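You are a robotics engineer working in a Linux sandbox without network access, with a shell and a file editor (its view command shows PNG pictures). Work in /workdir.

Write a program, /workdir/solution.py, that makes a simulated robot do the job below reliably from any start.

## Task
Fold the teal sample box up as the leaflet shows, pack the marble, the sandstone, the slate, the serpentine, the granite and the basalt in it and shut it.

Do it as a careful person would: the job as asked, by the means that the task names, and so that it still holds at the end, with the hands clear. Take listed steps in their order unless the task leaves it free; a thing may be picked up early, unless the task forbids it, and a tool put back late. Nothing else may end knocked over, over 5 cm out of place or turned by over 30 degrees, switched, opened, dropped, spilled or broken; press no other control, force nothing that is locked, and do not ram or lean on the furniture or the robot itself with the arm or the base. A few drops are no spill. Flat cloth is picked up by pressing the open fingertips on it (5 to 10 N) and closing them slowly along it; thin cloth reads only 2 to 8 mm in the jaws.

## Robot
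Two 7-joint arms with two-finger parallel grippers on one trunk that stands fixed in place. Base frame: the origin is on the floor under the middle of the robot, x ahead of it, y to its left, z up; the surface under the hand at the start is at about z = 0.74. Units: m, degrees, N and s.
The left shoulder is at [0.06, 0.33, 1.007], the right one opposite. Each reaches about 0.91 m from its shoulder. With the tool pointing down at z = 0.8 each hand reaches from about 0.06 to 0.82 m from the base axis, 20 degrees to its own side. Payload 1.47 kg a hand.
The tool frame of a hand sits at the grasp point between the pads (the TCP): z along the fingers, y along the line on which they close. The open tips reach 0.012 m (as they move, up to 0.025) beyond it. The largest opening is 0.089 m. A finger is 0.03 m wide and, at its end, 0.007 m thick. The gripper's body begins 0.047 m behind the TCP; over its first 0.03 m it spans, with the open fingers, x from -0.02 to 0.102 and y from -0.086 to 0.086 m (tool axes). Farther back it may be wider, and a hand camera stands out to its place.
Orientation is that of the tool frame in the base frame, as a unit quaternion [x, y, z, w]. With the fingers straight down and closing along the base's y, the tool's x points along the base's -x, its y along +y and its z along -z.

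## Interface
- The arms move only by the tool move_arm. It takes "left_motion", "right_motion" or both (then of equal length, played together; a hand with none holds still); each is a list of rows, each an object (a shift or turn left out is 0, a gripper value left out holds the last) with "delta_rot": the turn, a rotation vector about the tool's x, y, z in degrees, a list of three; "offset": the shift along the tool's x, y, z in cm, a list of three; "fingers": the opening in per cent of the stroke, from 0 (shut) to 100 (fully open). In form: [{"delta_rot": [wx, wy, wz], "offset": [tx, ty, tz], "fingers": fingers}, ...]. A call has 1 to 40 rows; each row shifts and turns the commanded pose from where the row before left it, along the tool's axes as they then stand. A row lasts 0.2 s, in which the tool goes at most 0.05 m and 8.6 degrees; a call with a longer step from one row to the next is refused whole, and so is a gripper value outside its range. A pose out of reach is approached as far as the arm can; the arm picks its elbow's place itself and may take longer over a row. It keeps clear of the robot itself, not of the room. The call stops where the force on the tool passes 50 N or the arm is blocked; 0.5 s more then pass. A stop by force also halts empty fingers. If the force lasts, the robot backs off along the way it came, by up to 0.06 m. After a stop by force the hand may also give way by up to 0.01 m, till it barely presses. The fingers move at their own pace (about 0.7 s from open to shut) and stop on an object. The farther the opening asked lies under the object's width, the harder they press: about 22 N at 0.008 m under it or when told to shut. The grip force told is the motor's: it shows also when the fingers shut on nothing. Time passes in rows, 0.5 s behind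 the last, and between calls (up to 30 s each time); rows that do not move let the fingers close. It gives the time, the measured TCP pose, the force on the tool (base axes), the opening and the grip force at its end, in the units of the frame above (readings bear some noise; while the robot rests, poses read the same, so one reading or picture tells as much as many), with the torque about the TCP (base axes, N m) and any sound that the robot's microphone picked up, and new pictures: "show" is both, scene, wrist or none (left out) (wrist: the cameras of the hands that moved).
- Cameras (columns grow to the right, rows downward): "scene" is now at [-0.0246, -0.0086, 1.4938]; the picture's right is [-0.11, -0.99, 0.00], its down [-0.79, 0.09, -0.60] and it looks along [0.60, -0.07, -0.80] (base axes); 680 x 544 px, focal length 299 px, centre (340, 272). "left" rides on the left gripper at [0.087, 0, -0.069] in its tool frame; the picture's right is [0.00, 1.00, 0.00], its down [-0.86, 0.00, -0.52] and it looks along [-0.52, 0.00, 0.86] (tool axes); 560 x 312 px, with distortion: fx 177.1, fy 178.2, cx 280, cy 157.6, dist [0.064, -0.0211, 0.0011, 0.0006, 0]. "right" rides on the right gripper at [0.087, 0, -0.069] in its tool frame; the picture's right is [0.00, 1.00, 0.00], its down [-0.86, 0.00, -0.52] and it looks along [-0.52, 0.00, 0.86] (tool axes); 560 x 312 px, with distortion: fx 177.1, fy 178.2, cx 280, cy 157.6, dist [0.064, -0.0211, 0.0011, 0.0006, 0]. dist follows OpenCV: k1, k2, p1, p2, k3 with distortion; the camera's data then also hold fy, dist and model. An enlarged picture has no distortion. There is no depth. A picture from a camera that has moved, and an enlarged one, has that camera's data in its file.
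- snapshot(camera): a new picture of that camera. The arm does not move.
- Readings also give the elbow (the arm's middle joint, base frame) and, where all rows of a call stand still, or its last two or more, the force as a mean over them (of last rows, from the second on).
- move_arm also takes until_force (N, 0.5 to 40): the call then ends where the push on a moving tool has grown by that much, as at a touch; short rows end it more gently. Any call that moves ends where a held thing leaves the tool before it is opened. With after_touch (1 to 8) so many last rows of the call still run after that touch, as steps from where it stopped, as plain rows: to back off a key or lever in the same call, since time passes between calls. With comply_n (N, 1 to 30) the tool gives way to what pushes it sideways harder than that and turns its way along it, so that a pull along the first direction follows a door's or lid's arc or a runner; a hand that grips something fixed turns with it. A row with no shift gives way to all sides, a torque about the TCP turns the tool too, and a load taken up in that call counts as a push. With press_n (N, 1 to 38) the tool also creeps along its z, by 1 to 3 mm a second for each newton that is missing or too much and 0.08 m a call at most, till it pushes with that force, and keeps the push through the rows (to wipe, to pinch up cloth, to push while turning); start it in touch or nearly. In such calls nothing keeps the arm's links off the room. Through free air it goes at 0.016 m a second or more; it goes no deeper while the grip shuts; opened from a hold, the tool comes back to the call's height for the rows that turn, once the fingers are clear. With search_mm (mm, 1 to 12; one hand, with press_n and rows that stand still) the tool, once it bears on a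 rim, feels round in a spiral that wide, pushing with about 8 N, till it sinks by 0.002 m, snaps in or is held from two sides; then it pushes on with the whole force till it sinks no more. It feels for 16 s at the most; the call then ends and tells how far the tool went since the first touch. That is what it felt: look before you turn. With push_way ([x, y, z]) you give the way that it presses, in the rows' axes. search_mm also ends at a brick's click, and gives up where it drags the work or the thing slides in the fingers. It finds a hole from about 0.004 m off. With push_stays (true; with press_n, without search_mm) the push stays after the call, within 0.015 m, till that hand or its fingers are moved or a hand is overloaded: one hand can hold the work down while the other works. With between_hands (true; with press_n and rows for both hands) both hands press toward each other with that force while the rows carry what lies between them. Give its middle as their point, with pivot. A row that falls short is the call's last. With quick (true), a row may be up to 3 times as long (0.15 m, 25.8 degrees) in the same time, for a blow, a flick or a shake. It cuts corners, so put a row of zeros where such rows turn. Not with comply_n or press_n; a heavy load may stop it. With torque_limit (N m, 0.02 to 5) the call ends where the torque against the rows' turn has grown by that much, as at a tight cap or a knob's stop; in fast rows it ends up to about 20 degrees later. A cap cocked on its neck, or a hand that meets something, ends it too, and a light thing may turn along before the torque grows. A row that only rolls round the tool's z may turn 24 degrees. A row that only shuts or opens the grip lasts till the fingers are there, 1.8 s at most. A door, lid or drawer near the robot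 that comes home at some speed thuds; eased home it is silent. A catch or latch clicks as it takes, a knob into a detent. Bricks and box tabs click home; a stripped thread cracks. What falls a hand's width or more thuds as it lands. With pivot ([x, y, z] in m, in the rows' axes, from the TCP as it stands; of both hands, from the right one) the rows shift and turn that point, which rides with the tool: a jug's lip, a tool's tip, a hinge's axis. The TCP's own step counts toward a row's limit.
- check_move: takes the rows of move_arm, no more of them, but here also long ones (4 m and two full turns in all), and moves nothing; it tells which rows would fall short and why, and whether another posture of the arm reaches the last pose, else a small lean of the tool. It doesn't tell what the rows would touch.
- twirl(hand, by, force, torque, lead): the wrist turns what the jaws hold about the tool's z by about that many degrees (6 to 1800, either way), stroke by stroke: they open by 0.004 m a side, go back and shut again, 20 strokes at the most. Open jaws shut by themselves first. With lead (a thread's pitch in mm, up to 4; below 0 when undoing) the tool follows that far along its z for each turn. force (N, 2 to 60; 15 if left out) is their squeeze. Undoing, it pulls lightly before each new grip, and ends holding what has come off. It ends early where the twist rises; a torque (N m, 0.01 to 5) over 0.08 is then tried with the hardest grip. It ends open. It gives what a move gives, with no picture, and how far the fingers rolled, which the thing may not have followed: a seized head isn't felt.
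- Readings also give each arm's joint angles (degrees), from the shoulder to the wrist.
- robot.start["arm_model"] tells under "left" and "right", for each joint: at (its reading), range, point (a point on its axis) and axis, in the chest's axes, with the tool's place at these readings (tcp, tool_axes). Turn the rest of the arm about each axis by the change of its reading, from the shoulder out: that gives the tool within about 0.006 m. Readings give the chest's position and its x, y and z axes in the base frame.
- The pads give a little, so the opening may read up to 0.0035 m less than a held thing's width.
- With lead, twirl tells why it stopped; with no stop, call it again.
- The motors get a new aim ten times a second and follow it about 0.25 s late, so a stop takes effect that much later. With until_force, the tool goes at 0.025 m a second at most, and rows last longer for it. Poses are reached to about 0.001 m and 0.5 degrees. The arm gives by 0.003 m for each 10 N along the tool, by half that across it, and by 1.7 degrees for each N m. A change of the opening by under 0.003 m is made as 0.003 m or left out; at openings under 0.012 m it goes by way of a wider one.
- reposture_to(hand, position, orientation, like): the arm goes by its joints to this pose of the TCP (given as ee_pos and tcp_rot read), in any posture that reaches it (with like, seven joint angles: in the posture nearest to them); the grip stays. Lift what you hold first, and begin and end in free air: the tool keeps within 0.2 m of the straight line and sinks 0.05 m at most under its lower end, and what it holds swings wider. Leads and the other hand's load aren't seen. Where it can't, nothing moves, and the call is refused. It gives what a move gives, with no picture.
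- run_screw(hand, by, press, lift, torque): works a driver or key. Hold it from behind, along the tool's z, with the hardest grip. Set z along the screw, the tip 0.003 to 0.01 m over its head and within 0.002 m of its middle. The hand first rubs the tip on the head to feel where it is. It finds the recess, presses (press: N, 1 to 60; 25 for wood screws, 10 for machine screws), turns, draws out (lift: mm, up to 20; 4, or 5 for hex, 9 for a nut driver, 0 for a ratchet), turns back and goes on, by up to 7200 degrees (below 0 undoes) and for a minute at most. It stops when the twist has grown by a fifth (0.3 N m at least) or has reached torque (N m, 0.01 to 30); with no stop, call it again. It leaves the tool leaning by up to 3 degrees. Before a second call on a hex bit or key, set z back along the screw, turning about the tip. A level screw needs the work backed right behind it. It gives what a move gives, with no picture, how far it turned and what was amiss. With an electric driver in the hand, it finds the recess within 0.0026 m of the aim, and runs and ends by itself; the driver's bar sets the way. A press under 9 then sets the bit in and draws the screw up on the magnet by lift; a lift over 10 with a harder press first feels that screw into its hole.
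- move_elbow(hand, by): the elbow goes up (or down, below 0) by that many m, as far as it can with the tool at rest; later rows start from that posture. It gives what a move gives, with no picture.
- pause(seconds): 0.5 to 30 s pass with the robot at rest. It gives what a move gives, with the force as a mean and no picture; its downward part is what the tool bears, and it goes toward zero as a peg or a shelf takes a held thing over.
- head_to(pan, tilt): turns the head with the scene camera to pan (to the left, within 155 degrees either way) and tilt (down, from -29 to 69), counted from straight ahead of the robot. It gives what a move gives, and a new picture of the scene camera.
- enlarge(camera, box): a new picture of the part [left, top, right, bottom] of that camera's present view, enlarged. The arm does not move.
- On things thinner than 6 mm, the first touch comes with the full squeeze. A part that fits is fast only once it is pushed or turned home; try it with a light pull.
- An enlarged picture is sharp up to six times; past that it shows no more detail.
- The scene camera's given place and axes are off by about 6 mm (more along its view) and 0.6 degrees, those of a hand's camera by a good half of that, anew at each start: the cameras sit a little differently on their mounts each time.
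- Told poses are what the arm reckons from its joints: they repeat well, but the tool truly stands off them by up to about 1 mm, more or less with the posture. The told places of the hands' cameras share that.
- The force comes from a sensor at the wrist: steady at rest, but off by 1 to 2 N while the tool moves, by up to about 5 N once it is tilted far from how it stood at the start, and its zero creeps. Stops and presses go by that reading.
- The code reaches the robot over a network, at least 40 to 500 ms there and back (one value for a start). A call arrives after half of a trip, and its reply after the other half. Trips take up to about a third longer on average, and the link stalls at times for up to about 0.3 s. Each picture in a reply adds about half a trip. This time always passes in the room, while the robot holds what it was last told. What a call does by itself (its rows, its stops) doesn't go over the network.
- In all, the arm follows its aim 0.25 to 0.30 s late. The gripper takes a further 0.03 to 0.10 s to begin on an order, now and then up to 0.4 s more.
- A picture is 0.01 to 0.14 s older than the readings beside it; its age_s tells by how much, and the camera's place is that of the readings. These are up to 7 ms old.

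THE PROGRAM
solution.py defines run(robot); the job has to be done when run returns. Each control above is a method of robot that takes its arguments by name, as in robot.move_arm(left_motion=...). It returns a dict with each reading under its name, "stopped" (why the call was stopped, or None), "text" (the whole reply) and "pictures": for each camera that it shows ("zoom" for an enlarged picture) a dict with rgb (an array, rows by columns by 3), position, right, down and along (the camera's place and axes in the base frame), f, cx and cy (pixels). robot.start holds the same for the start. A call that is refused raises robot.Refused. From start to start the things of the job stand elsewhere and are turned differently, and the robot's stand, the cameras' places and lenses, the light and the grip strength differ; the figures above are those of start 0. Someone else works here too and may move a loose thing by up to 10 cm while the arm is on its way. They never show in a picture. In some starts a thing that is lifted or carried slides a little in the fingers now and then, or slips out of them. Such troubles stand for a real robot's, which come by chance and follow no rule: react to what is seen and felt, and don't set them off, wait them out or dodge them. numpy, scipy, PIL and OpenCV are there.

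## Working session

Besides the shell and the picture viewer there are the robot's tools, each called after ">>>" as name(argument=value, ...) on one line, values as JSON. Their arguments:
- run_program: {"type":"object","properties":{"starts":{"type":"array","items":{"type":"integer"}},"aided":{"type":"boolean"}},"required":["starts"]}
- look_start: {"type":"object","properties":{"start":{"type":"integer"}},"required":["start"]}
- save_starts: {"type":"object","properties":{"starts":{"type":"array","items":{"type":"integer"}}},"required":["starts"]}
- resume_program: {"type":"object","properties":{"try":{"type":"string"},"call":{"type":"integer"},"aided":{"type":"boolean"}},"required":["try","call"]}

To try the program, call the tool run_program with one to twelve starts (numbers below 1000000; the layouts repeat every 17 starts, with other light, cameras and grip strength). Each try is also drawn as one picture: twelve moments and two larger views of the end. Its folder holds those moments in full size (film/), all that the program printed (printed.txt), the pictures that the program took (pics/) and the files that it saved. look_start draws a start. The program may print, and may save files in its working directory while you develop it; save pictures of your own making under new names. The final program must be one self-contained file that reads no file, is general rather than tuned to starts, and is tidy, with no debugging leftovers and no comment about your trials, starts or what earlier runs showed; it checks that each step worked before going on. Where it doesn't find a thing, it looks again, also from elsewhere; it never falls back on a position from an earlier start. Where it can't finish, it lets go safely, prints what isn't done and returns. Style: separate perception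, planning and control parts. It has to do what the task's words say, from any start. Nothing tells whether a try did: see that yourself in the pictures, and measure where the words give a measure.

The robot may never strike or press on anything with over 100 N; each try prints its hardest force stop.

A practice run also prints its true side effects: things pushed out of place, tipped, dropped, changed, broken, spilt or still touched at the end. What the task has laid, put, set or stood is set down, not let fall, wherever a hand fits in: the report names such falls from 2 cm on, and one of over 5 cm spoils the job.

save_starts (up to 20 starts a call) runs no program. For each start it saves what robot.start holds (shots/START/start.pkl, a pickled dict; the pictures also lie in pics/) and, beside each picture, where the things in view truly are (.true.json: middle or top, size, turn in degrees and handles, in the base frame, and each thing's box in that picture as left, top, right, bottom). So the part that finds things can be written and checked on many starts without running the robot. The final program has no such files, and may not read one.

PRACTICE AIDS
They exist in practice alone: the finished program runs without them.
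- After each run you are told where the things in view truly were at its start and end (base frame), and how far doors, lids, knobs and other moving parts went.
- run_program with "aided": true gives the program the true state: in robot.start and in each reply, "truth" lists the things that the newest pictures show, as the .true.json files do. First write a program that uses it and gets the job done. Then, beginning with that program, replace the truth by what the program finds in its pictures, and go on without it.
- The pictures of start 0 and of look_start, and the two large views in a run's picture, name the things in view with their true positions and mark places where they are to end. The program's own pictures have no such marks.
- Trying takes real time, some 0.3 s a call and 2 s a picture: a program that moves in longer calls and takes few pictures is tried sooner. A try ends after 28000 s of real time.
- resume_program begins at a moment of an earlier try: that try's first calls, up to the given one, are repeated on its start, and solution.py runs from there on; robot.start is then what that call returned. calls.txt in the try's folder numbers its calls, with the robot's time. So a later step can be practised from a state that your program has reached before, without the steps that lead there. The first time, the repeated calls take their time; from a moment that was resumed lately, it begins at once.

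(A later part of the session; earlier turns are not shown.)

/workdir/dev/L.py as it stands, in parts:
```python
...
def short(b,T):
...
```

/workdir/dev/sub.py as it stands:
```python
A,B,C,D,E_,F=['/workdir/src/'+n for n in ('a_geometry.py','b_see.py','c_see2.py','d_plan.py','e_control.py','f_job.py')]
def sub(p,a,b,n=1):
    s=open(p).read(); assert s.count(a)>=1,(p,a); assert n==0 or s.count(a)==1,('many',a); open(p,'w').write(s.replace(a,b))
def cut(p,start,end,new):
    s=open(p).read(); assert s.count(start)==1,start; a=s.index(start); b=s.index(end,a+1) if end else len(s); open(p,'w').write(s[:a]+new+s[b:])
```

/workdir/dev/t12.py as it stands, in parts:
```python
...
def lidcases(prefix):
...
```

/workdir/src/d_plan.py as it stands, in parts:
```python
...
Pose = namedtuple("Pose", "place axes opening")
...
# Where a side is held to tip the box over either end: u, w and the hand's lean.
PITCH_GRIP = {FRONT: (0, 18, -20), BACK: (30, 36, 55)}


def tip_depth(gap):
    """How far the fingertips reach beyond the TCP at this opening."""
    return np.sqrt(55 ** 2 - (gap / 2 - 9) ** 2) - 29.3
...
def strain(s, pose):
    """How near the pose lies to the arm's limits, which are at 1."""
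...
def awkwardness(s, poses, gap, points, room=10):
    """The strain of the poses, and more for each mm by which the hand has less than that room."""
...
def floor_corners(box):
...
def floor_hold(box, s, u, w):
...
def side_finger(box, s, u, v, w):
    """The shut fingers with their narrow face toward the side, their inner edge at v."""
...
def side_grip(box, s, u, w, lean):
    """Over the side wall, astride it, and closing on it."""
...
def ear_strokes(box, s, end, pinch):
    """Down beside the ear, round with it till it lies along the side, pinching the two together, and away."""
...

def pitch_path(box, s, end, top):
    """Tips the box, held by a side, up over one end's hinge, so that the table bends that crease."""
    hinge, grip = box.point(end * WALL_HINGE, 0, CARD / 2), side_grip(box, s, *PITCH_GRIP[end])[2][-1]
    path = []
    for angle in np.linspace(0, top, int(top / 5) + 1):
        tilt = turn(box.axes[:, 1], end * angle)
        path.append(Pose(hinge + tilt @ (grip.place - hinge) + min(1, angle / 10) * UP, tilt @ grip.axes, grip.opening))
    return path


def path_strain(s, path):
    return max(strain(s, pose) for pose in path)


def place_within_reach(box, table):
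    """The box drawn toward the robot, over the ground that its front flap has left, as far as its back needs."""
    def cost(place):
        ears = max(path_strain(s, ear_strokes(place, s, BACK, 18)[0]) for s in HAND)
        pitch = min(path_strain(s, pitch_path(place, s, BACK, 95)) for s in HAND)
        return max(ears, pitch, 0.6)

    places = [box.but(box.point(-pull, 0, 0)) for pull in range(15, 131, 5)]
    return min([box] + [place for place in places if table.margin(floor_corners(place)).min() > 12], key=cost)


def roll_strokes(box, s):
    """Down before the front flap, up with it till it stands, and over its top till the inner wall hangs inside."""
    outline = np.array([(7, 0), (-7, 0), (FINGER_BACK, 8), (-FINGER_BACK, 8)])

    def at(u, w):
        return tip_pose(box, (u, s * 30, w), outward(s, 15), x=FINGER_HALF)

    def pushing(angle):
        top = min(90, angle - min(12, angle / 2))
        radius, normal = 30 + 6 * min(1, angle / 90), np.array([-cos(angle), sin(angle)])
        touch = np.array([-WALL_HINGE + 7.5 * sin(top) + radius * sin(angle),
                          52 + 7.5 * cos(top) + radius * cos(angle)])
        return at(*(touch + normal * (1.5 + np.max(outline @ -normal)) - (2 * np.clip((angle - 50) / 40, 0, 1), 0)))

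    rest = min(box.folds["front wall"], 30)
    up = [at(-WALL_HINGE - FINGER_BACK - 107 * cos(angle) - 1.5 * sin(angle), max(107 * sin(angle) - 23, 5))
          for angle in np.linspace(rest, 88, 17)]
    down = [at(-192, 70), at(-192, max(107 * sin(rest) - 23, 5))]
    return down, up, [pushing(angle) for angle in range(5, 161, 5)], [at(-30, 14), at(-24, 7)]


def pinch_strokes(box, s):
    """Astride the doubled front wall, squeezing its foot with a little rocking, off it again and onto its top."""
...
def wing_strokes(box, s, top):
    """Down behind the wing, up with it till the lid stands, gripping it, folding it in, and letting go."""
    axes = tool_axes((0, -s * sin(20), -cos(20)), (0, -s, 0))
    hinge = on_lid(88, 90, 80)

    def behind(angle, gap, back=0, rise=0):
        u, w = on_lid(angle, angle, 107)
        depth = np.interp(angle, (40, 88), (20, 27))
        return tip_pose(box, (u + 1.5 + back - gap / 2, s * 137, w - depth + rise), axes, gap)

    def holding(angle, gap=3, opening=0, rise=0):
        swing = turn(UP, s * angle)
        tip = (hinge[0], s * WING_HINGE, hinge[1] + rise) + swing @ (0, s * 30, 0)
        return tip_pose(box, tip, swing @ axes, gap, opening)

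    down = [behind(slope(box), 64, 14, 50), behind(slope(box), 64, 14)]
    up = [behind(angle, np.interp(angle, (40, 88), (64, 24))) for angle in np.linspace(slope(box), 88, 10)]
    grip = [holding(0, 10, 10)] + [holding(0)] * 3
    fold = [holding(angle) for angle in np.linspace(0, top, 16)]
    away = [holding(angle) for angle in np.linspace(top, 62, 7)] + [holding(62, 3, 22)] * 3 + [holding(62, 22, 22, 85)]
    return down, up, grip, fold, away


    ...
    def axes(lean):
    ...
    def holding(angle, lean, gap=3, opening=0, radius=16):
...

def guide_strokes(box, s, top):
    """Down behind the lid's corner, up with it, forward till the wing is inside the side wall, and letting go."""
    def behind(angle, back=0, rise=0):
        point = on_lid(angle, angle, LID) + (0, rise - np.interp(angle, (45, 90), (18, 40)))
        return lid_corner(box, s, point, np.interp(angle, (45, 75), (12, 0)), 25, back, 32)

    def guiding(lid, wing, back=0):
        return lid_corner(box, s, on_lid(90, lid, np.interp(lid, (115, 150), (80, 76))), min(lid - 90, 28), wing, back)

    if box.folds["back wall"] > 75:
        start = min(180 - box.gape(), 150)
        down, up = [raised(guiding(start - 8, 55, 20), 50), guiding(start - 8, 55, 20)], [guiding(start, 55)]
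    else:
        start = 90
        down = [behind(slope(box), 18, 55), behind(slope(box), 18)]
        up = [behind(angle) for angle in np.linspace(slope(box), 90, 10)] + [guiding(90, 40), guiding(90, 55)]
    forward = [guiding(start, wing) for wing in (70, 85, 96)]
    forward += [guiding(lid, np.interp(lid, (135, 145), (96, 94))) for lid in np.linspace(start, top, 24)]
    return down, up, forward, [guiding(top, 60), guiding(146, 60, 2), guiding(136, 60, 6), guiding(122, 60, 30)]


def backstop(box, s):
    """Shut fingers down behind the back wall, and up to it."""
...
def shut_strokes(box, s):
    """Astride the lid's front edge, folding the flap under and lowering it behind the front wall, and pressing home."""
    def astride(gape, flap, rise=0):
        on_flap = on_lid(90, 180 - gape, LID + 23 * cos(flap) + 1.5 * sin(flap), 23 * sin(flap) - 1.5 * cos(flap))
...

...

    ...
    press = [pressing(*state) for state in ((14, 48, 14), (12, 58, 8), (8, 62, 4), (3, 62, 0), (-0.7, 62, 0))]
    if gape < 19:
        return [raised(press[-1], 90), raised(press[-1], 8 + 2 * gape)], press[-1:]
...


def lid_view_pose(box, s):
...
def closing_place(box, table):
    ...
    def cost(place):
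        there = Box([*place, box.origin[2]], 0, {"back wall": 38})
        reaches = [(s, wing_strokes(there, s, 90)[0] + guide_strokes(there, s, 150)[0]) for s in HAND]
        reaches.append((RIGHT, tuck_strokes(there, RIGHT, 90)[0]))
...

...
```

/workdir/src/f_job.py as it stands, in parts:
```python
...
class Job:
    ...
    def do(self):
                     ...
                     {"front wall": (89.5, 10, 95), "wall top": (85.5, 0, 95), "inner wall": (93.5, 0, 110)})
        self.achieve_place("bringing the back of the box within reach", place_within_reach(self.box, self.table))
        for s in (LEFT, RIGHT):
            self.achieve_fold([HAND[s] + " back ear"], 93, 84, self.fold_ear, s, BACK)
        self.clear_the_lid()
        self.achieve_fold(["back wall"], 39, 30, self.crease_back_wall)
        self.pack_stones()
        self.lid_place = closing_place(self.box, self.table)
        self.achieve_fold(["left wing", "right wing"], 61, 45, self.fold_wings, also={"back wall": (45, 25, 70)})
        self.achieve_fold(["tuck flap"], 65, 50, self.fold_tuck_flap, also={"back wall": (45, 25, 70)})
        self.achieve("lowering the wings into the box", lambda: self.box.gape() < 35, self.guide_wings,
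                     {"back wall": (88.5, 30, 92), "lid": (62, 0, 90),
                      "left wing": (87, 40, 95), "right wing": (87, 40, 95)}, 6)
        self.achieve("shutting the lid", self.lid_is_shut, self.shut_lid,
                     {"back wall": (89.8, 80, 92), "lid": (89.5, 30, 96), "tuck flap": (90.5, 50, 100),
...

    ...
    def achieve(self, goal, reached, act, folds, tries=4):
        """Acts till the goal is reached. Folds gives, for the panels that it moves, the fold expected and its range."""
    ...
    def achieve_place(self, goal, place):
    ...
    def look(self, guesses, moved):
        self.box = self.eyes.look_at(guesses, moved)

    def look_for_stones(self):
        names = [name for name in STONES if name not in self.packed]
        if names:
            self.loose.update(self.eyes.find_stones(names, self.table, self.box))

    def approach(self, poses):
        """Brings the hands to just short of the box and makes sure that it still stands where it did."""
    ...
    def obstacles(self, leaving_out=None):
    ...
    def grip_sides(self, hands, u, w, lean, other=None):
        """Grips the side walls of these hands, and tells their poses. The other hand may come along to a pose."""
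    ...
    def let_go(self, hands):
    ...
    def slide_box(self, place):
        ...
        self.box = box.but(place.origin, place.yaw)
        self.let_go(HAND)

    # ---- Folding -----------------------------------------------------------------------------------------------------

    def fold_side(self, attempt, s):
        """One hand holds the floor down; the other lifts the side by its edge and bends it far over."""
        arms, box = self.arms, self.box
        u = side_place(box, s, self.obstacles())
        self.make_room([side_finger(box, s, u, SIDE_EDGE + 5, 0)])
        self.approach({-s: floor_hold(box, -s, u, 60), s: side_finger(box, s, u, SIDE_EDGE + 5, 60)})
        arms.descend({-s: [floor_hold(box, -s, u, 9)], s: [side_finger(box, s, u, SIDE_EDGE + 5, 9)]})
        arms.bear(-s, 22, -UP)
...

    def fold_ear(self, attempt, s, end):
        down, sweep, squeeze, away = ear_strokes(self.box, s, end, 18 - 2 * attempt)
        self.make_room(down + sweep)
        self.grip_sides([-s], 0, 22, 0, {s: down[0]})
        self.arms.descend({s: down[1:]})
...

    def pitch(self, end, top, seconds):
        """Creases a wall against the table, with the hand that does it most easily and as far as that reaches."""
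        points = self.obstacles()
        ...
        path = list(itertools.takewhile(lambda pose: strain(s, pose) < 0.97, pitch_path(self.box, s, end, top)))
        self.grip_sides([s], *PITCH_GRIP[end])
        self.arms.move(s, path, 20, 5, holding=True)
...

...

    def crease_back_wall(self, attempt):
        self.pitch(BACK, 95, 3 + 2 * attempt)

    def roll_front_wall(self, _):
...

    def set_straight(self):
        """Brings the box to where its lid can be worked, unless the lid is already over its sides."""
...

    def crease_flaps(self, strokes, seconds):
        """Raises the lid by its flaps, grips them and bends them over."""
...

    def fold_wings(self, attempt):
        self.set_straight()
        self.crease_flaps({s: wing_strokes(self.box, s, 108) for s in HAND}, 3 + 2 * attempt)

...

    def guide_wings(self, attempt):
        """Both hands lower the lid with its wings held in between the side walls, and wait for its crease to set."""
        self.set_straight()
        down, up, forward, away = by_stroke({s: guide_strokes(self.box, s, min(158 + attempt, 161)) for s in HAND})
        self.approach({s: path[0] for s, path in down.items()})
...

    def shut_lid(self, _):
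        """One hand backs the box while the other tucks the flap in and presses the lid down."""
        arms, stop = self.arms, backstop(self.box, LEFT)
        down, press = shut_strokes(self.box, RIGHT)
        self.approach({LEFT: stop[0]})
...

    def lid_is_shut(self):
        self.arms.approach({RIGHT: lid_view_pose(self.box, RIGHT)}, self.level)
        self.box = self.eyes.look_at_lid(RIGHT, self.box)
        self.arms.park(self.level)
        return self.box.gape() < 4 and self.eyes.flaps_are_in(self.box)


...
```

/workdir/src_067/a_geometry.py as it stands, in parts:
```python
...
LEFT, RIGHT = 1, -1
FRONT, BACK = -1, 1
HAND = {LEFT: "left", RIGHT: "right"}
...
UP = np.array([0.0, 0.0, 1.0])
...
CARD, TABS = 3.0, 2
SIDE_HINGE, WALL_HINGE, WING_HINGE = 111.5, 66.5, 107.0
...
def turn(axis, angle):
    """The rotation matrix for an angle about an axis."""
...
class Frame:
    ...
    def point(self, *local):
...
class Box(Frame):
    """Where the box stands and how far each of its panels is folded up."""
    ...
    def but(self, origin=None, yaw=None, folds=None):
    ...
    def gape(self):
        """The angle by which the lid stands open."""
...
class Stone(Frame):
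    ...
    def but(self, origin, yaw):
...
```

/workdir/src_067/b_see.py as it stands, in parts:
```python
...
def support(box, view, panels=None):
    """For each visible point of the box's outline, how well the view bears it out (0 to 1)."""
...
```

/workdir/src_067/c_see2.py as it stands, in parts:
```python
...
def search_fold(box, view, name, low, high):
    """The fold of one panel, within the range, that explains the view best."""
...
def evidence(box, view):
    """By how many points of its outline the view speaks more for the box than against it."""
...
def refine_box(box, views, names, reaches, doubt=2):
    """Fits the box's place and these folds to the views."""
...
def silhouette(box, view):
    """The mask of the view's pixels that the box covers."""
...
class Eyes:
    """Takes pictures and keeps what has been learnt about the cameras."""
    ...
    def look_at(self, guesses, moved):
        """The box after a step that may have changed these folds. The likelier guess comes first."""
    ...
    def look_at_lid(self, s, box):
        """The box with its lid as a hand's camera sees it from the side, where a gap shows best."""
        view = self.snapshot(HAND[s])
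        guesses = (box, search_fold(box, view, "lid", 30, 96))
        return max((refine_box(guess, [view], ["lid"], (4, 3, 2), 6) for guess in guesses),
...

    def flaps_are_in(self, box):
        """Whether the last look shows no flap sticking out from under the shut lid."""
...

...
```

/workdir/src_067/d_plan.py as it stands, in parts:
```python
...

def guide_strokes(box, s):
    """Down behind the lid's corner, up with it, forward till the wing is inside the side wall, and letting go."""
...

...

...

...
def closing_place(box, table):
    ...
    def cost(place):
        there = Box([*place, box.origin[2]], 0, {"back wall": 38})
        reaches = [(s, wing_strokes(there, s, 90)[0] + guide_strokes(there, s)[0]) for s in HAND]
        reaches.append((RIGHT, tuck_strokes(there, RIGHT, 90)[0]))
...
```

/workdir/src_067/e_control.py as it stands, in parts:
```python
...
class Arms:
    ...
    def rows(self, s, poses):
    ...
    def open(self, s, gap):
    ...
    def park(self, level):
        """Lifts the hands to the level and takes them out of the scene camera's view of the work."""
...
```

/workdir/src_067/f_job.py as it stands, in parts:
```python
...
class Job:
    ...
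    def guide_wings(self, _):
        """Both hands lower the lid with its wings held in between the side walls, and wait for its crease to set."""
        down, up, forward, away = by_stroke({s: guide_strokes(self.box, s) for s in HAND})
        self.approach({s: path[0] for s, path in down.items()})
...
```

```bash
cd /workdir; python3 - <<'E'
exec(open('/workdir/dev/sub.py').read())
cut(D,"def pitch_path(box, s, end, top):","def path_strain",'''def pitch_path(box, s, end, top, draw=0):
    """Tips the box, held by a side, up over one end's hinge, so that the table bends that crease.

    On the way up, it is drawn so many mm toward its other end.
    """
    hinge, grip = box.point(end * WALL_HINGE, 0, CARD / 2), side_grip(box, s, *PITCH_GRIP[end])[2][-1]
    path = []
    for angle in np.linspace(0, top, int(top / 5) + 1):
        tilt = turn(box.axes[:, 1], end * angle)
        shift = min(1, angle / 10) * UP - end * draw * np.interp(angle, (30, top), (0, 1)) * box.axes[:, 0]
        path.append(Pose(hinge + shift + tilt @ (grip.place - hinge), tilt @ grip.axes, grip.opening))
    return path


''')
E
cat > dev/t23.py <<'E'
exec(open('/workdir/dev/L.py').read())
class T:
    def __init__(s,e): s.e=e
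    def margin(s,p): return np.asarray(p)[...,0]-s.e
print("x y yaw | sides ears fpitch roll | pulled: x ears pitch0 draw->strain")
rng=np.random.default_rng(0); rows=[]
for k in range(400):
    edge=rng.choice([270,320,370,420]); x=edge+rng.uniform(140,280)
    if not 435<x<600: continue
    box=Box((x,rng.uniform(-100,165),740),rng.uniform(-30,30))
    sides=max(max(strain(s,side_finger(box,s,0,168,0)),strain(s,floor_hold(box,s,0,5))) for s in HAND)
    ears=max(max(path_strain(s,sum(ear_strokes(box,s,FRONT,18),[])),path_strain(s,side_grip(box,s,0,22,0)[:2])) for s in HAND)
    fp=min(path_strain(s,pitch_path(box,s,FRONT,56)) for s in HAND)
    roll=min(max(path_strain(s,sum(roll_strokes(box,s),[])),path_strain(-s,sum(pinch_strokes(box,-s),[]))) for s in HAND)
    p=place_within_reach(box,T(edge))
    be=max(path_strain(s,sum(ear_strokes(p,s,BACK,18),[])) for s in HAND)
    bp=[min(path_strain(s,pitch_path(p,s,BACK,95,d)) for s in HAND) for d in (0,25,50,75,100,125)]
    rows.append([edge,*box.origin[:2],box.yaw,sides,ears,fp,roll,p.origin[0],be,*bp])
R=np.array(rows); print(len(R)); print('max',R.max(0)); print('frac>0.97',(R[:,[4,5,6,7,9,10,11,12,13,14,15]]>0.97).mean(0))
for r in R[np.argsort(-R[:,[4,5,6,7,9,14]].max(1))][:14]: print(r)
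E
python3 dev/t23.py
```

```text
x y yaw | sides ears fpitch roll | pulled: x ears pitch0 draw->strain
262
max [420.   598.39 162.8   29.97   0.91   1.15   0.88   1.14 547.72   1.41   1.69   1.46   1.24   1.11   1.11   1.05]
frac>0.97 [0.   0.01 0.   0.02 0.02 0.16 0.06 0.05 0.02 0.01 0.01]
[420.   581.67 162.8   25.15   0.73   0.75   0.42   0.51 540.94   1.41   0.83   0.58   0.42   0.42   0.42   0.42]
[420.   583.07 132.39  23.68   0.52   0.55   0.29   0.52 541.86   1.2    0.89   0.64   0.38   0.3    0.3    0.3 ]
[270.   437.25 106.69  22.11   0.63   1.15   0.18   0.69 437.25   0.16   1.08   1.08   1.08   1.08   1.08   0.83]
[270.   447.17 149.61 -23.29   0.87   0.44   0.     1.14 447.17   0.56   0.41   0.22   0.03   0.     0.     0.  ]
[270.   459.79 142.51  15.09   0.26   1.01   0.29   0.58 459.79   0.43   1.11   1.11   1.11   1.11   1.11   1.05]
[270.   456.19 150.07 -18.04   0.77   0.46   0.     1.08 432.41   0.51   0.59   0.39   0.19   0.     0.     0.  ]
[320.   460.38 127.21 -27.98   0.91   0.17   0.     1.07 460.38   0.6    0.19   0.01   0.01   0.01   0.01   0.01]
[420.   597.77 -89.14 -29.01   0.57   0.57   0.     0.67 545.3    1.05   0.69   0.45   0.21   0.     0.     0.  ]
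[420.   595.86 -80.75 -28.93   0.52   0.51   0.     0.68 547.72   1.04   0.72   0.48   0.25   0.02   0.     0.  ]
[320.   524.24 151.79 -28.17   0.87   0.12   0.     1.02 484.57   0.64   0.61   0.44   0.27   0.11   0.     0.  ]
[270.   465.61 129.35  14.64   0.28   0.91   0.24   0.47 465.61   0.38   1.01   1.01   1.01   1.01   1.01   1.  ]
[270.   447.06 128.5  -13.76   0.69   0.6    0.     1.01 417.92   0.43   0.58   0.36   0.15   0.     0.     0.  ]
[320.   460.69 -14.43  29.44   0.79   0.18   0.     0.98 460.69   0.46   0.     0.     0.     0.     0.     0.  ]
[320.   511.94 -87.8   27.85   0.81   0.09   0.     0.97 498.68   0.52   0.49   0.29   0.1    0.     0.     0.  ]
```

```bash
cd /workdir; python3 - <<'E'
exec(open('/workdir/dev/sub.py').read())
cut(D,"def place_within_reach(box, table):","def roll_strokes",'''def place_within_reach(box, table):
    """The box drawn toward the robot as far as its back needs, and turned straighter if that is not enough."""
    def ear_strain(place):
        return max(path_strain(s, ear_strokes(place, s, BACK, 18)[0]) for s in HAND)

    def cost(place):
        return max(ear_strain(place), min(path_strain(s, pitch_path(place, s, BACK, 95)) for s in HAND), 0.6)

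    for share in (1, 0.5, 0):
        places = [box.but(box.point(-pull, 0, 0), share * box.yaw) for pull in (0, *range(20, 131, 5))]
        best = min(places[:1] + [place for place in places if table.margin(floor_corners(place)).min() > 12], key=cost)
        if ear_strain(best) < 0.97:
            break
    return best


''')
sub(D,"def path_strain(s, path):",'''def plan_pitch(box, end, top, points):
    """The hand that tips the box most easily, drawing it no more than need be, and its path as far as it reaches."""
    options = []
    for s, draw in itertools.product(HAND, range(0, 101, 25)):
        path = pitch_path(box, s, end, top, draw)
        effort = awkwardness(s, path, 0, points)
        options.append((max(effort, 0.9) + draw / 1000, effort, len(options), s, path))
    *_, s, path = min(options)
    return s, list(itertools.takewhile(lambda pose: strain(s, pose) < 0.97, path))


def path_strain(s, path):''')
cut(F,'''        """Creases a wall against the table, with''','''        self.grip_sides([s], *PITCH_GRIP[end])''','''        """Creases a wall against the table by tipping the box over it."""
        s, path = plan_pitch(self.box, end, top, self.obstacles())
''')
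sub(F,'''        self.achieve_place("bringing the back of the box within reach", place_within_reach(self.box, self.table))
''','')
sub(F,'''    def crease_back_wall(self, attempt):
''','''    def crease_back_wall(self, attempt):
        self.draw_near()
''')
sub(F,'''    def fold_ear(self, attempt, s, end):
''','''    def fold_ear(self, attempt, s, end):
        if end == BACK:
            self.draw_near()
''')
cut(F,"    def set_straight(self):","    def crease_flaps","")
sub(F,'''        self.let_go(HAND)

''','''        self.let_go(HAND)

    def draw_near(self):
        self.achieve_place("bringing the back of the box within reach", place_within_reach(self.box, self.table))

    def set_straight(self):
        """Brings the box to where its lid can be worked, unless the lid is already over its sides."""
        if self.box.gape() > HALF_OPEN:
            self.achieve_place("setting the box straight", self.lid_place)

''')
sub(F,'["back wall"], 39, 30,','["back wall"], 39, 27,')
cut(F,'''        self.achieve("lowering the wings into the box"''','''        self.achieve("shutting the lid"''','''        self.lower_wings()
''')
sub(F,'''    def guide_wings(self, attempt):''','''    def lower_wings(self):
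        def reached():
            """The wings are in, and the tuck flap is either in or still has room to swing in."""
            return self.box.gape() < 35 and (self.box.gape() > FLAP_ROOM or self.box.folds["tuck flap"] > 80)

        self.achieve("lowering the wings into the box", reached, self.guide_wings, {
            "back wall": (90, 30, 92), "lid": (62, 0, 90), "left wing": (87, 40, 95), "right wing": (87, 40, 95)}, 6)

    def guide_wings(self, _):''')
sub(F,"guide_strokes(self.box, s, min(158 + attempt, 161))","guide_strokes(self.box, s)")
sub(F,'''        arms, stop = self.arms, backstop(self.box, LEFT)
''','''        self.lower_wings()
        arms, stop = self.arms, backstop(self.box, LEFT)
''')
sub(F,'''        self.arms.approach({RIGHT: lid_view_pose(self.box, RIGHT)}, self.level)
        self.box = self.eyes.look_at_lid(RIGHT, self.box)
        self.arms.park(self.level)
''','')
sub(F,'''        self.box = self.eyes.look_at(guesses, moved)
''','''        self.box = self.eyes.look_at(guesses, moved)
        if self.box.gape() < HALF_OPEN:
            self.arms.approach({RIGHT: lid_view_pose(self.box, RIGHT)}, self.level)
            self.box = self.eyes.look_at_lid(RIGHT, self.box)
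            self.arms.park(self.level)
''')
sub(F,'''["left wing", "right wing"], 61, 45,''','''["left wing", "right wing"], 56, 42,''')
sub(F,"wing_strokes(self.box, s, 108)","wing_strokes(self.box, s, 100)")
sub(D,"def guide_strokes(box, s, top):","def guide_strokes(box, s):")
sub(D,'''    """Down behind the lid's corner, up with it, forward till the wing is inside the side wall, and letting go."""''','''    """Down behind the lid's corner, up with it, forward with the wing inside the side wall, back a little and off."""''')
sub(D,'''    if box.folds["back wall"] > 75:
        start = min(180 - box.gape(), 150)''','''    if box.gape() < HALF_OPEN:
        start = min(180 - box.gape(), 165)''')
sub(D,"np.linspace(start, top, 24)","np.linspace(start, 165, 26)")
sub(D,"    return down, up, forward, [guiding(top, 60), guiding(146, 60, 2), guiding(136, 60, 6), guiding(122, 60, 30)]","""    away = [guiding(lid, 96) for lid in np.linspace(165, 156, 5)] + [guiding(156, 60)] * 3
    return down, up, forward, away + [guiding(146, 60, 2), guiding(136, 60, 6), guiding(122, 60, 30)]""")
sub(D,"guide_strokes(there, s, 150)[0]","guide_strokes(there, s)[0]")
sub(D,"if gape < 19:","if gape < FLAP_ROOM:")
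sub(D,'''PITCH_GRIP = {FRONT: (0, 18, -20), BACK: (30, 36, 55)}
''','''PITCH_GRIP = {FRONT: (0, 18, -20), BACK: (30, 36, 55)}

# The gapes under which the lid hangs over the box, and over which the tuck flap can swing in past the front wall.
HALF_OPEN, FLAP_ROOM = 70, 20
''')
sub(D,"for angle in np.linspace(top, 62, 7)] + [holding(62, 3, 22)] * 3 + [holding(62, 22, 22, 85)]","for angle in np.linspace(top, 57, 7)] + [holding(57, 3, 22)] * 3 + [holding(57, 22, 22, 85)]")
sub(C,'''guesses = (box, search_fold(box, view, "lid", 30, 96))''','''guesses = (box, search_fold(box.but(folds={"back wall": 90}), view, "lid", 21, 96))''')
E
python3 dev/lint.py; python3 dev/t23.py | head -12; cat > dev/t24.py <<'E'
exec(open('/workdir/dev/t12.py').read().split("if __name__")[0])
for pre in ('064','067','069'):
  for name,n,view,box in lidcases(pre):
    class R: pass
    e=Eyes(None); e.snapshot=lambda c:view
    b=e.look_at_lid(RIGHT,box)
    print(name[4:],n,f"{box.folds['back wall']:.0f},{box.folds['lid']:.0f} -> {b.folds['back wall']:.0f},{b.folds['lid']:.1f} gape {b.gape():.1f} sup {np.mean(support(b,view)):.2f}",end=' | ')
E
python3 dev/t24.py
```

```text
1951 lines
x y yaw | sides ears fpitch roll | pulled: x ears pitch0 draw->strain
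262
max [420.   598.39 162.8   29.97   0.91   1.15   0.88   1.14 546.64   0.97   1.69   1.46   1.24   1.11   1.11   1.05]
frac>0.97 [0.   0.01 0.   0.02 0.   0.17 0.06 0.05 0.02 0.01 0.01]
[270.   437.25 106.69  22.11   0.63   1.15   0.18   0.69 437.25   0.16   1.08   1.08   1.08   1.08   1.08   0.83]
[270.   447.17 149.61 -23.29   0.87   0.44   0.     1.14 447.17   0.56   0.41   0.22   0.03   0.     0.     0.  ]
[270.   459.79 142.51  15.09   0.26   1.01   0.29   0.58 459.79   0.43   1.11   1.11   1.11   1.11   1.11   1.05]
[270.   456.19 150.07 -18.04   0.77   0.46   0.     1.08 432.41   0.51   0.59   0.39   0.19   0.     0.     0.  ]
[320.   460.38 127.21 -27.98   0.91   0.17   0.     1.07 460.38   0.6    0.19   0.01   0.01   0.01   0.01   0.01]
[320.   524.24 151.79 -28.17   0.87   0.12   0.     1.02 484.57   0.64   0.61   0.44   0.27   0.11   0.     0.  ]
[270.   465.61 129.35  14.64   0.28   0.91   0.24   0.47 465.61   0.38   1.01   1.01   1.01   1.01   1.01   1.  ]
[270.   447.06 128.5  -13.76   0.69   0.6    0.     1.01 417.92   0.43   0.58   0.36   0.15   0.     0.     0.  ]
start1003 474 89,91 -> 89,90.7 gape 0.1 sup 0.97 | start1003 452 87,66 -> 87,67.1 gape 25.8 sup 0.84 | start1003 430 87,48 -> 90,81.3 gape 8.7 sup 0.63 | start1004 466 91,89 -> 90,90.8 gape -0.8 sup 0.97 | start1004 444 91,56 -> 90,56.5 gape 33.5 sup 0.77 | start1005 479 91,91 -> 90,90.0 gape 0.0 sup 0.96 | start1005 457 91,51 -> 91,50.8 gape 38.6 sup 0.75 | start1006 429 89,77 -> 90,90.3 gape -0.3 sup 0.96 | start1006 406 90,51 -> 90,51.4 gape 38.4 sup 0.71 | start1007 568 91,42 -> 90,90.0 gape -0.0 sup 0.92 | start1007 546 91,42 -> 90,90.1 gape -0.1 sup 0.91 | start1007 524 91,42 -> 90,90.0 gape -0.0 sup 0.91 | start1007 502 92,42 -> 90,90.1 gape -0.1 sup 0.88 | start1007 479 90,51 -> 90,51.8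 gape 38.0 sup 0.75 | start1008 478 90,91 -> 90,95.9 gape -5.9 sup 0.90 | start1008 456 92,61 -> 92,61.3 gape 27.1 sup 0.79 | start1009 473 90,96 -> 90,91.5 gape -1.1 sup 0.96 | start1009 450 91,50 -> 90,51.0 gape 39.0 sup 0.73 | start1010 472 89,85 -> 90,90.5 gape -0.5 sup 0.96 | start1010 450 88,68 -> 90,66.2 gape 23.8 sup 0.83 | start1011 473 91,83 -> 90,90.0 gape -0.0 sup 0.87 | start1011 451 90,51 -> 90,51.7 gape 38.3 sup 0.74 | start1012 456 91,90 -> 91,89.7 gape -0.2 sup 0.97 | start1012 434 91,61 -> 91,60.9 gape 27.9 sup 0.81 | start1013 469 90,89 -> 90,90.4 gape -0.7 sup 0.92 | start1013 447 92,62 -> 92,63.9 gape 24.6 sup 0.72 | start1014 435 90,92 -> 90,90.6 gape -0.8 sup 0.93 | start1014 413 91,59 -> 91,59.3 gape 29.8 sup 0.80 | start1015 454 89,96 -> 89,91.0 gape 0.0 sup 0.95 | start1015 432 91,61 -> 91,61.6 gape 26.9 sup 0.78 | start1016 455 89,84 -> 90,90.2 gape -0.2 sup 0.95 | start1016 432 91,56 -> 91,56.2 gape 33.2 sup 0.76 | start1017 463 90,94 -> 90,89.7 gape 0.3 sup 0.96 | start1017 441 92,61 -> 92,61.0 gape 27.0 sup 0.84 | start1018 453 90,88 -> 90,91.3 gape -1.3 sup 0.94 | start1018 431 91,62 -> 91,63.3 gape 25.3 sup 0.79 | start1019 435 90,92 -> 90,90.7 gape -0.4 sup 0.97 | start1019 413 92,61 -> 92,62.3 gape 25.8 sup 0.82 | start1020 619 88,92 -> 90,90.2 gape -0.2 sup 0.98 | start1020 597 87,70 -> 90,68.4 gape 21.6 sup 0.93 | start1021 605 90,81 -> 90,90.0 gape 0.0 sup 0.96 | start1021 583 92,64 -> 90,66.0 gape 24.0 sup 0.86 | start1023 590 90,90 -> 90,90.3 gape -0.5 sup 0.97 | start1023 568 80,90 -> 90,34.3 gape 55.7 sup 0.49 | start1024 631 91,96 -> 90,90.3 gape -0.3 sup 0.97 | start1024 609 92,64 -> 92,65.1 gape 23.3 sup 0.79 | 
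```

```bash
cd /workdir; cat > dev/t25.py <<'E'
exec(open('/workdir/dev/t12.py').read().split("if __name__")[0])
ims=[]
for pre in ('064','069'):
  for name,n,view,box in lidcases(pre):
    if (name[-4:],n) not in (('1003',430),('1023',568),('1008',478),('1007',479),('1005',457),('1021',583)): continue
    e=Eyes(None); e.snapshot=lambda c:view
    b=e.look_at_lid(RIGHT,box)
    c=refine_box(box,[view],['lid'],(4,3,2),6)
    print(name,n,short(box,{}),'->',round(b.gape(),1),round(evidence(b,view),1),'own',round(c.gape(),1),round(evidence(c,view),1))
    ims.append(cv2.resize(draw(b,view,2)[60:600,260:900],(500,422),interpolation=cv2.INTER_AREA))
cv2.imwrite('/workdir/v/m.png',np.vstack([np.hstack(ims[i:i+3]) for i in range(0,len(ims),3)]))
E
python3 dev/t25.py
```

```text
064_start1003 430 (472.3,-27.6,-1.4) fw=91 wt=84 iw=93 bw=87 lid=48 tf=59 ls=90 lfe=91 lbe=93 lw=86 rs=91 rfe=91 rbe=93 rw=88 -> 8.7 17.7 own 48.3 6.7
064_start1005 457 (472.8,-29.9,0.1) fw=89 wt=84 iw=93 bw=91 lid=51 tf=66 ls=90 lfe=92 lbe=92 lw=88 rs=90 rfe=92 rbe=92 rw=88 -> 38.6 47.3 own 38.6 47.3
064_start1007 479 (471.2,-28.6,-0.2) fw=89 wt=84 iw=93 bw=90 lid=51 tf=61 ls=90 lfe=91 lbe=93 lw=88 rs=89 rfe=92 rbe=92 rw=94 -> 38.0 47.5 own 38.0 47.5
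064_start1008 478 (504.4,-61.1,1.1) fw=89 wt=84 iw=93 bw=90 lid=91 tf=89 ls=90 lfe=91 lbe=93 lw=88 rs=90 rfe=91 rbe=93 rw=88 -> -5.9 49.9 own -1.0 48.5
069_start1021 583 (477.4,-31.6,0.1) fw=90 wt=84 iw=93 bw=92 lid=64 tf=63 ls=91 lfe=91 lbe=92 lw=85 rs=90 rfe=90 rbe=92 rw=91 -> 24.0 62.4 own 24.0 60.8
069_start1023 568 (477.8,-31.5,0.2) fw=90 wt=84 iw=93 bw=80 lid=90 tf=67 ls=89 lfe=93 lbe=94 lw=91 rs=89 rfe=89 rbe=92 rw=88 -> 55.7 -1.3 own 12.8 -5.5
```

View /workdir/v/m.png

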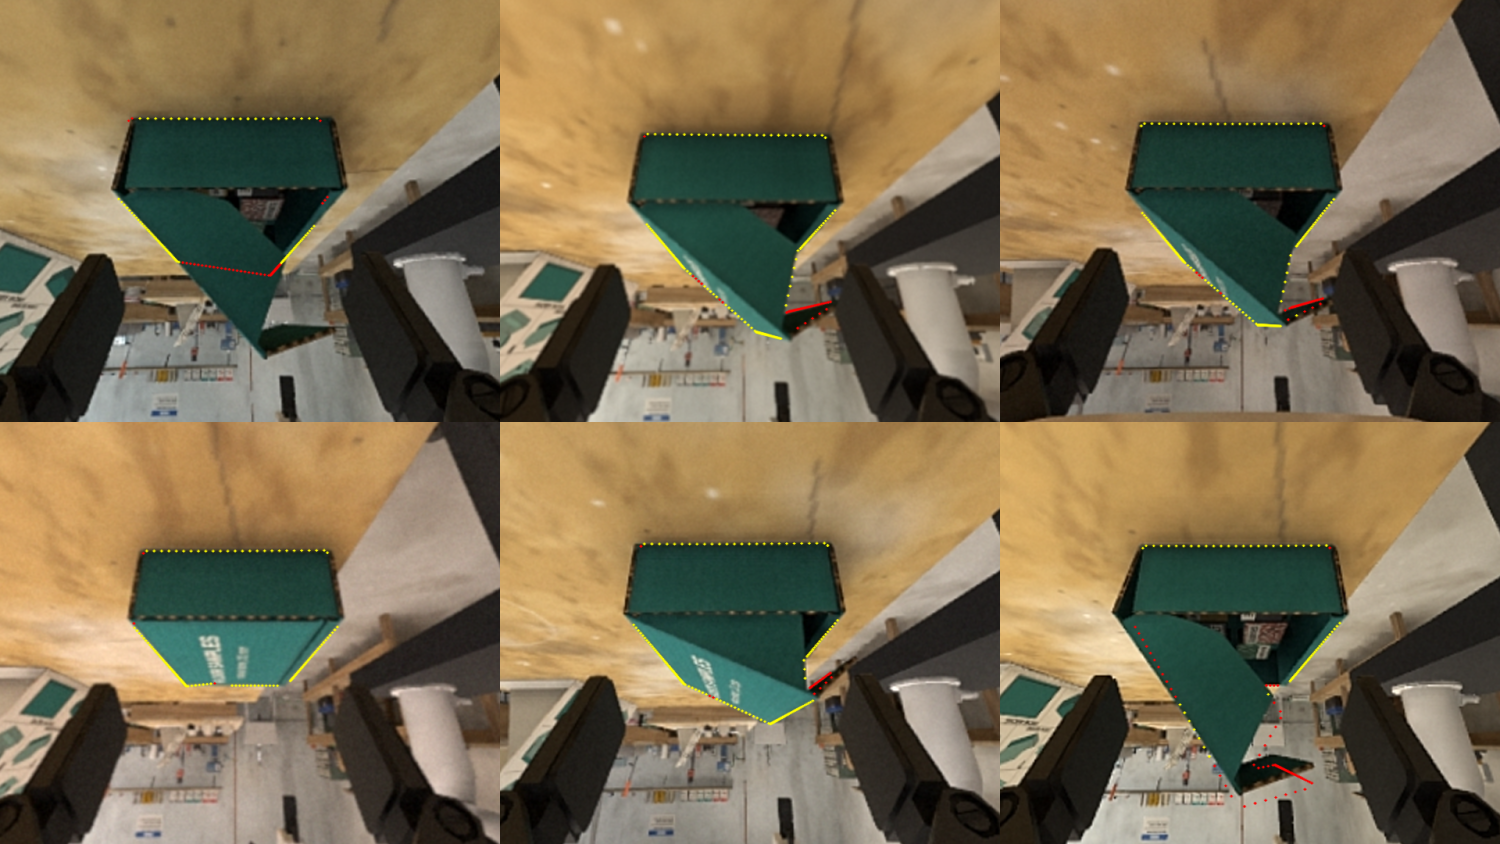

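```bash
cd /workdir; cat > dev/t26.py <<'E'
exec(open('/workdir/dev/t12.py').read().split("if __name__")[0])
ims=[]
for pre in ('064','069'):
  for name,n,view,box in lidcases(pre):
    if (name[-4:],n) not in (('1003',430),('1023',568),('1008',478),('1007',479),('1005',457),('1021',583)): continue
    out=[]
    for bw in (78,82,86,90):
        b=search_fold(box.but(folds={'back wall':bw}),view,'lid',21,96); c=refine_box(b,[view],['back wall','lid'],(6,4,3,2),4)
        out.append(f"{bw}:{b.folds['lid']:.0f}->{c.folds['back wall']:.0f},{c.folds['lid']:.0f} e{evidence(c,view):.0f}")
    print(name,n,*out)
    ims.append(cv2.resize((view.teal*255).astype(np.uint8)[30:300,130:450],(500,422)))
cv2.imwrite('/workdir/v/m.png',np.vstack([np.hstack(ims[i:i+3]) for i in range(0,len(ims),3)]))
E
python3 dev/t26.py
```

```text
064_start1003 430 78:61->82,51 e13 82:87->82,89 e23 86:86->82,89 e22 90:83->83,88 e21
064_start1005 457 78:65->90,52 e47 82:61->90,52 e47 86:56->90,51 e47 90:51->90,51 e47
064_start1007 479 78:65->92,50 e47 82:61->93,49 e46 86:57->93,49 e46 90:53->93,49 e45
064_start1008 478 78:96->93,88 e57 82:96->93,88 e57 86:96->93,88 e57 90:96->93,93 e59
069_start1021 583 78:81->90,66 e62 82:71->90,66 e63 86:69->90,66 e63 90:65->91,65 e62
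069_start1023 568 78:53->79,50 e18 82:47->80,50 e18 86:42->80,49 e19 90:35->81,47 e19
```

View /workdir/v/m.png

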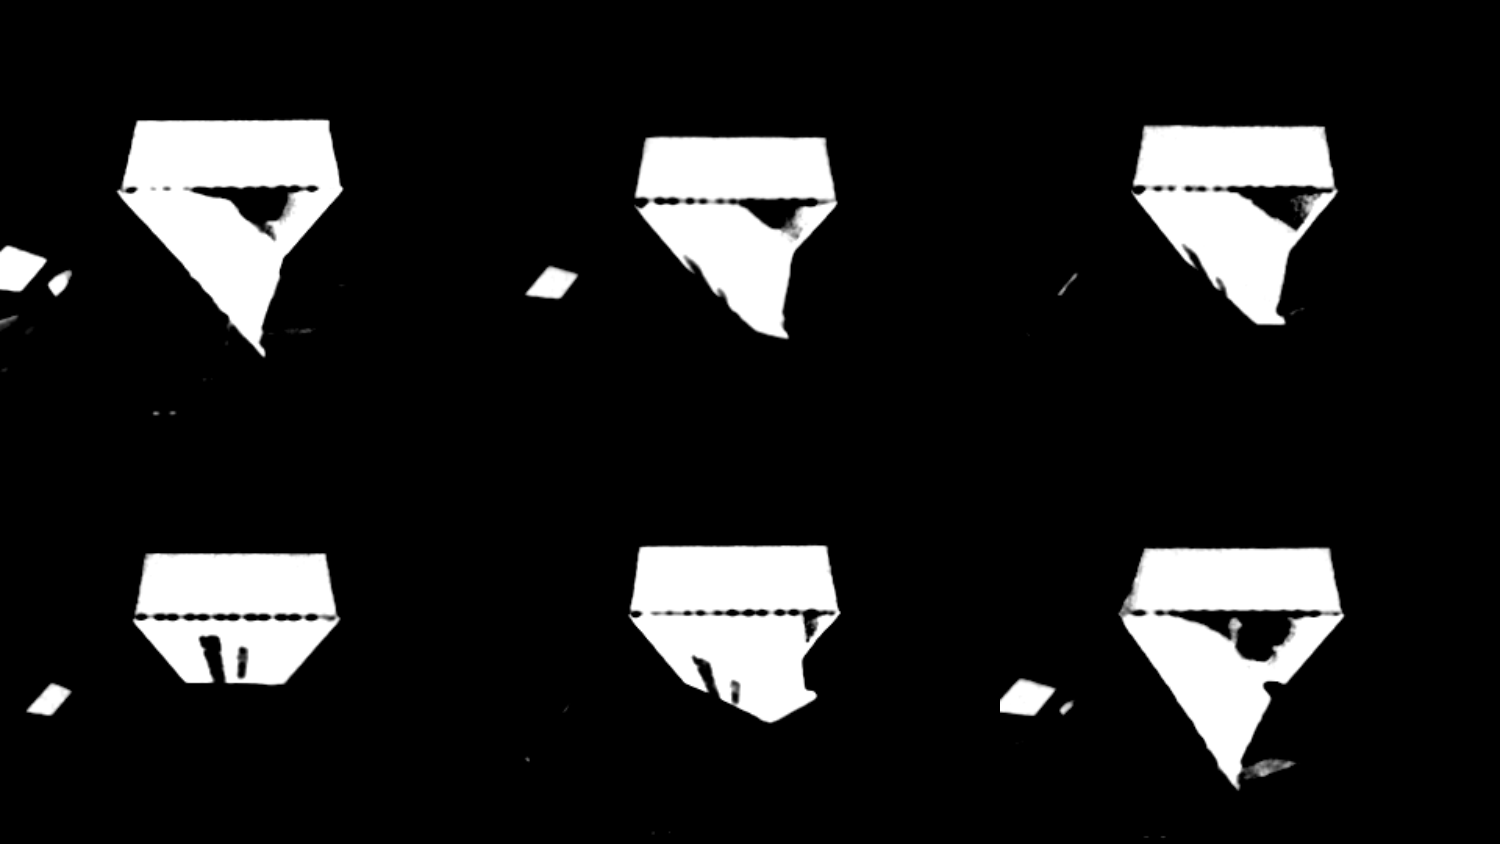

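```bash
cd /workdir; python3 - <<'E'
exec(open('/workdir/dev/sub.py').read())
cut(C,'''        guesses = (box, search_fold(box.but(folds={"back wall": 90})''','''    def flaps_are_in''','''        trials = [box.but(folds={"back wall": wall, "lid": lid}) for wall in (90, 84, 78) for lid in range(90, 20, -2)]
        best = max(trials, key=lambda trial: np.sum((view.teal - 0.5) * silhouette(trial, view)))
        return refine_box(best, [view], ["back wall", "lid"], (4, 3, 2), 3)

''')
E
python3 dev/lint.py; time python3 dev/t24.py | tr '|' '\n' | awk '{printf "%s %s %s>%s g%s s%s | ", substr($1,6),$2,$3,$5,$7,$9}'
```

```text
1951 lines
1003 474 89,91>89,91.3 g0.1 s0.98 | 1003 452 87,66>86,67.9 g25.9 s0.85 | 1003 430 87,48>83,49.8 g47.2 s0.59 | 1004 466 91,89>89,91.5 g-0.7 s0.97 | 1004 444 91,56>88,58.1 g33.5 s0.78 | 1005 479 91,91>90,90.1 g0.1 s0.96 | 1005 457 91,51>90,51.2 g38.6 s0.75 | 1006 429 89,77>89,91.0 g-0.3 s0.97 | 1006 406 90,51>91,50.2 g38.4 s0.71 | 1007 568 91,42>92,87.7 g-0.1 s0.96 | 1007 546 91,42>93,87.5 g-0.0 s0.96 | 1007 524 91,42>92,87.6 g-0.1 s0.96 | 1007 502 92,42>93,87.0 g-0.1 s0.96 | 1007 479 90,51>93,49.1 g38.0 s0.74 | 1008 478 90,91>93,87.9 g-0.9 s0.94 | 1008 456 92,61>92,60.7 g27.1 s0.80 | 1009 473 90,96>88,92.5 g-0.9 s0.96 | 1009 450 91,50>88,53.0 g39.0 s0.75 | 1010 472 89,85>91,90.0 g-0.5 s0.97 | 1010 450 88,68>90,66.4 g23.8 s0.83 | 1011 473 91,83>93,87.0 g-0.1 s0.94 | 1011 451 90,51>92,49.9 g38.4 s0.75 | 1012 456 91,90>91,89.3 g-0.2 s0.97 | 1012 434 91,61>93,59.5 g27.9 s0.82 | 1013 469 90,89>92,88.2 g-0.7 s0.95 | 1013 447 92,62>93,61.9 g24.7 s0.73 | 1014 435 90,92>92,88.6 g-0.8 s0.95 | 1014 413 91,59>92,57.9 g29.8 s0.81 | 1015 454 89,96>89,91.7 g-0.3 s0.95 | 1015 432 91,61>92,60.7 g26.9 s0.79 | 1016 455 89,84>90,90.2 g-0.2 s0.95 | 1016 432 91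,56>92,55.1 g33.2 s0.77 | 1017 463 90,94>89,90.5 g0.3 s0.96 | 1017 441 92,61>92,60.9 g27.0 s0.84 | 1018 453 90,88>90,91.1 g-1.2 s0.94 | 1018 431 91,62>91,63.2 g25.3 s0.79 | 1019 435 90,92>90,90.8 g-0.4 s0.97 | 1019 413 92,61>92,62.2 g25.8 s0.83 | 1020 619 88,92>91,89.5 g-0.2 s0.98 | 1020 597 87,70>90,68.4 g21.6 s0.93 | 1021 605 90,81>89,91.3 g0.0 s0.98 | 1021 583 92,64>90,65.5 g24.0 s0.86 | 1023 590 90,90>91,89.7 g-0.5 s0.97 | 1023 568 80,90>80,49.3 g50.8 s0.62 | 1024 631 91,96>91,88.9 g-0.2 s0.98 | 1024 609 92,64>93,64.1 g23.3 s0.79 |   > g s | 
real	0m20.515s
user	0m20.373s
sys	0m0.091s
```

```bash
cd /workdir; python3 build.py dev
```

```text
(no output)
```

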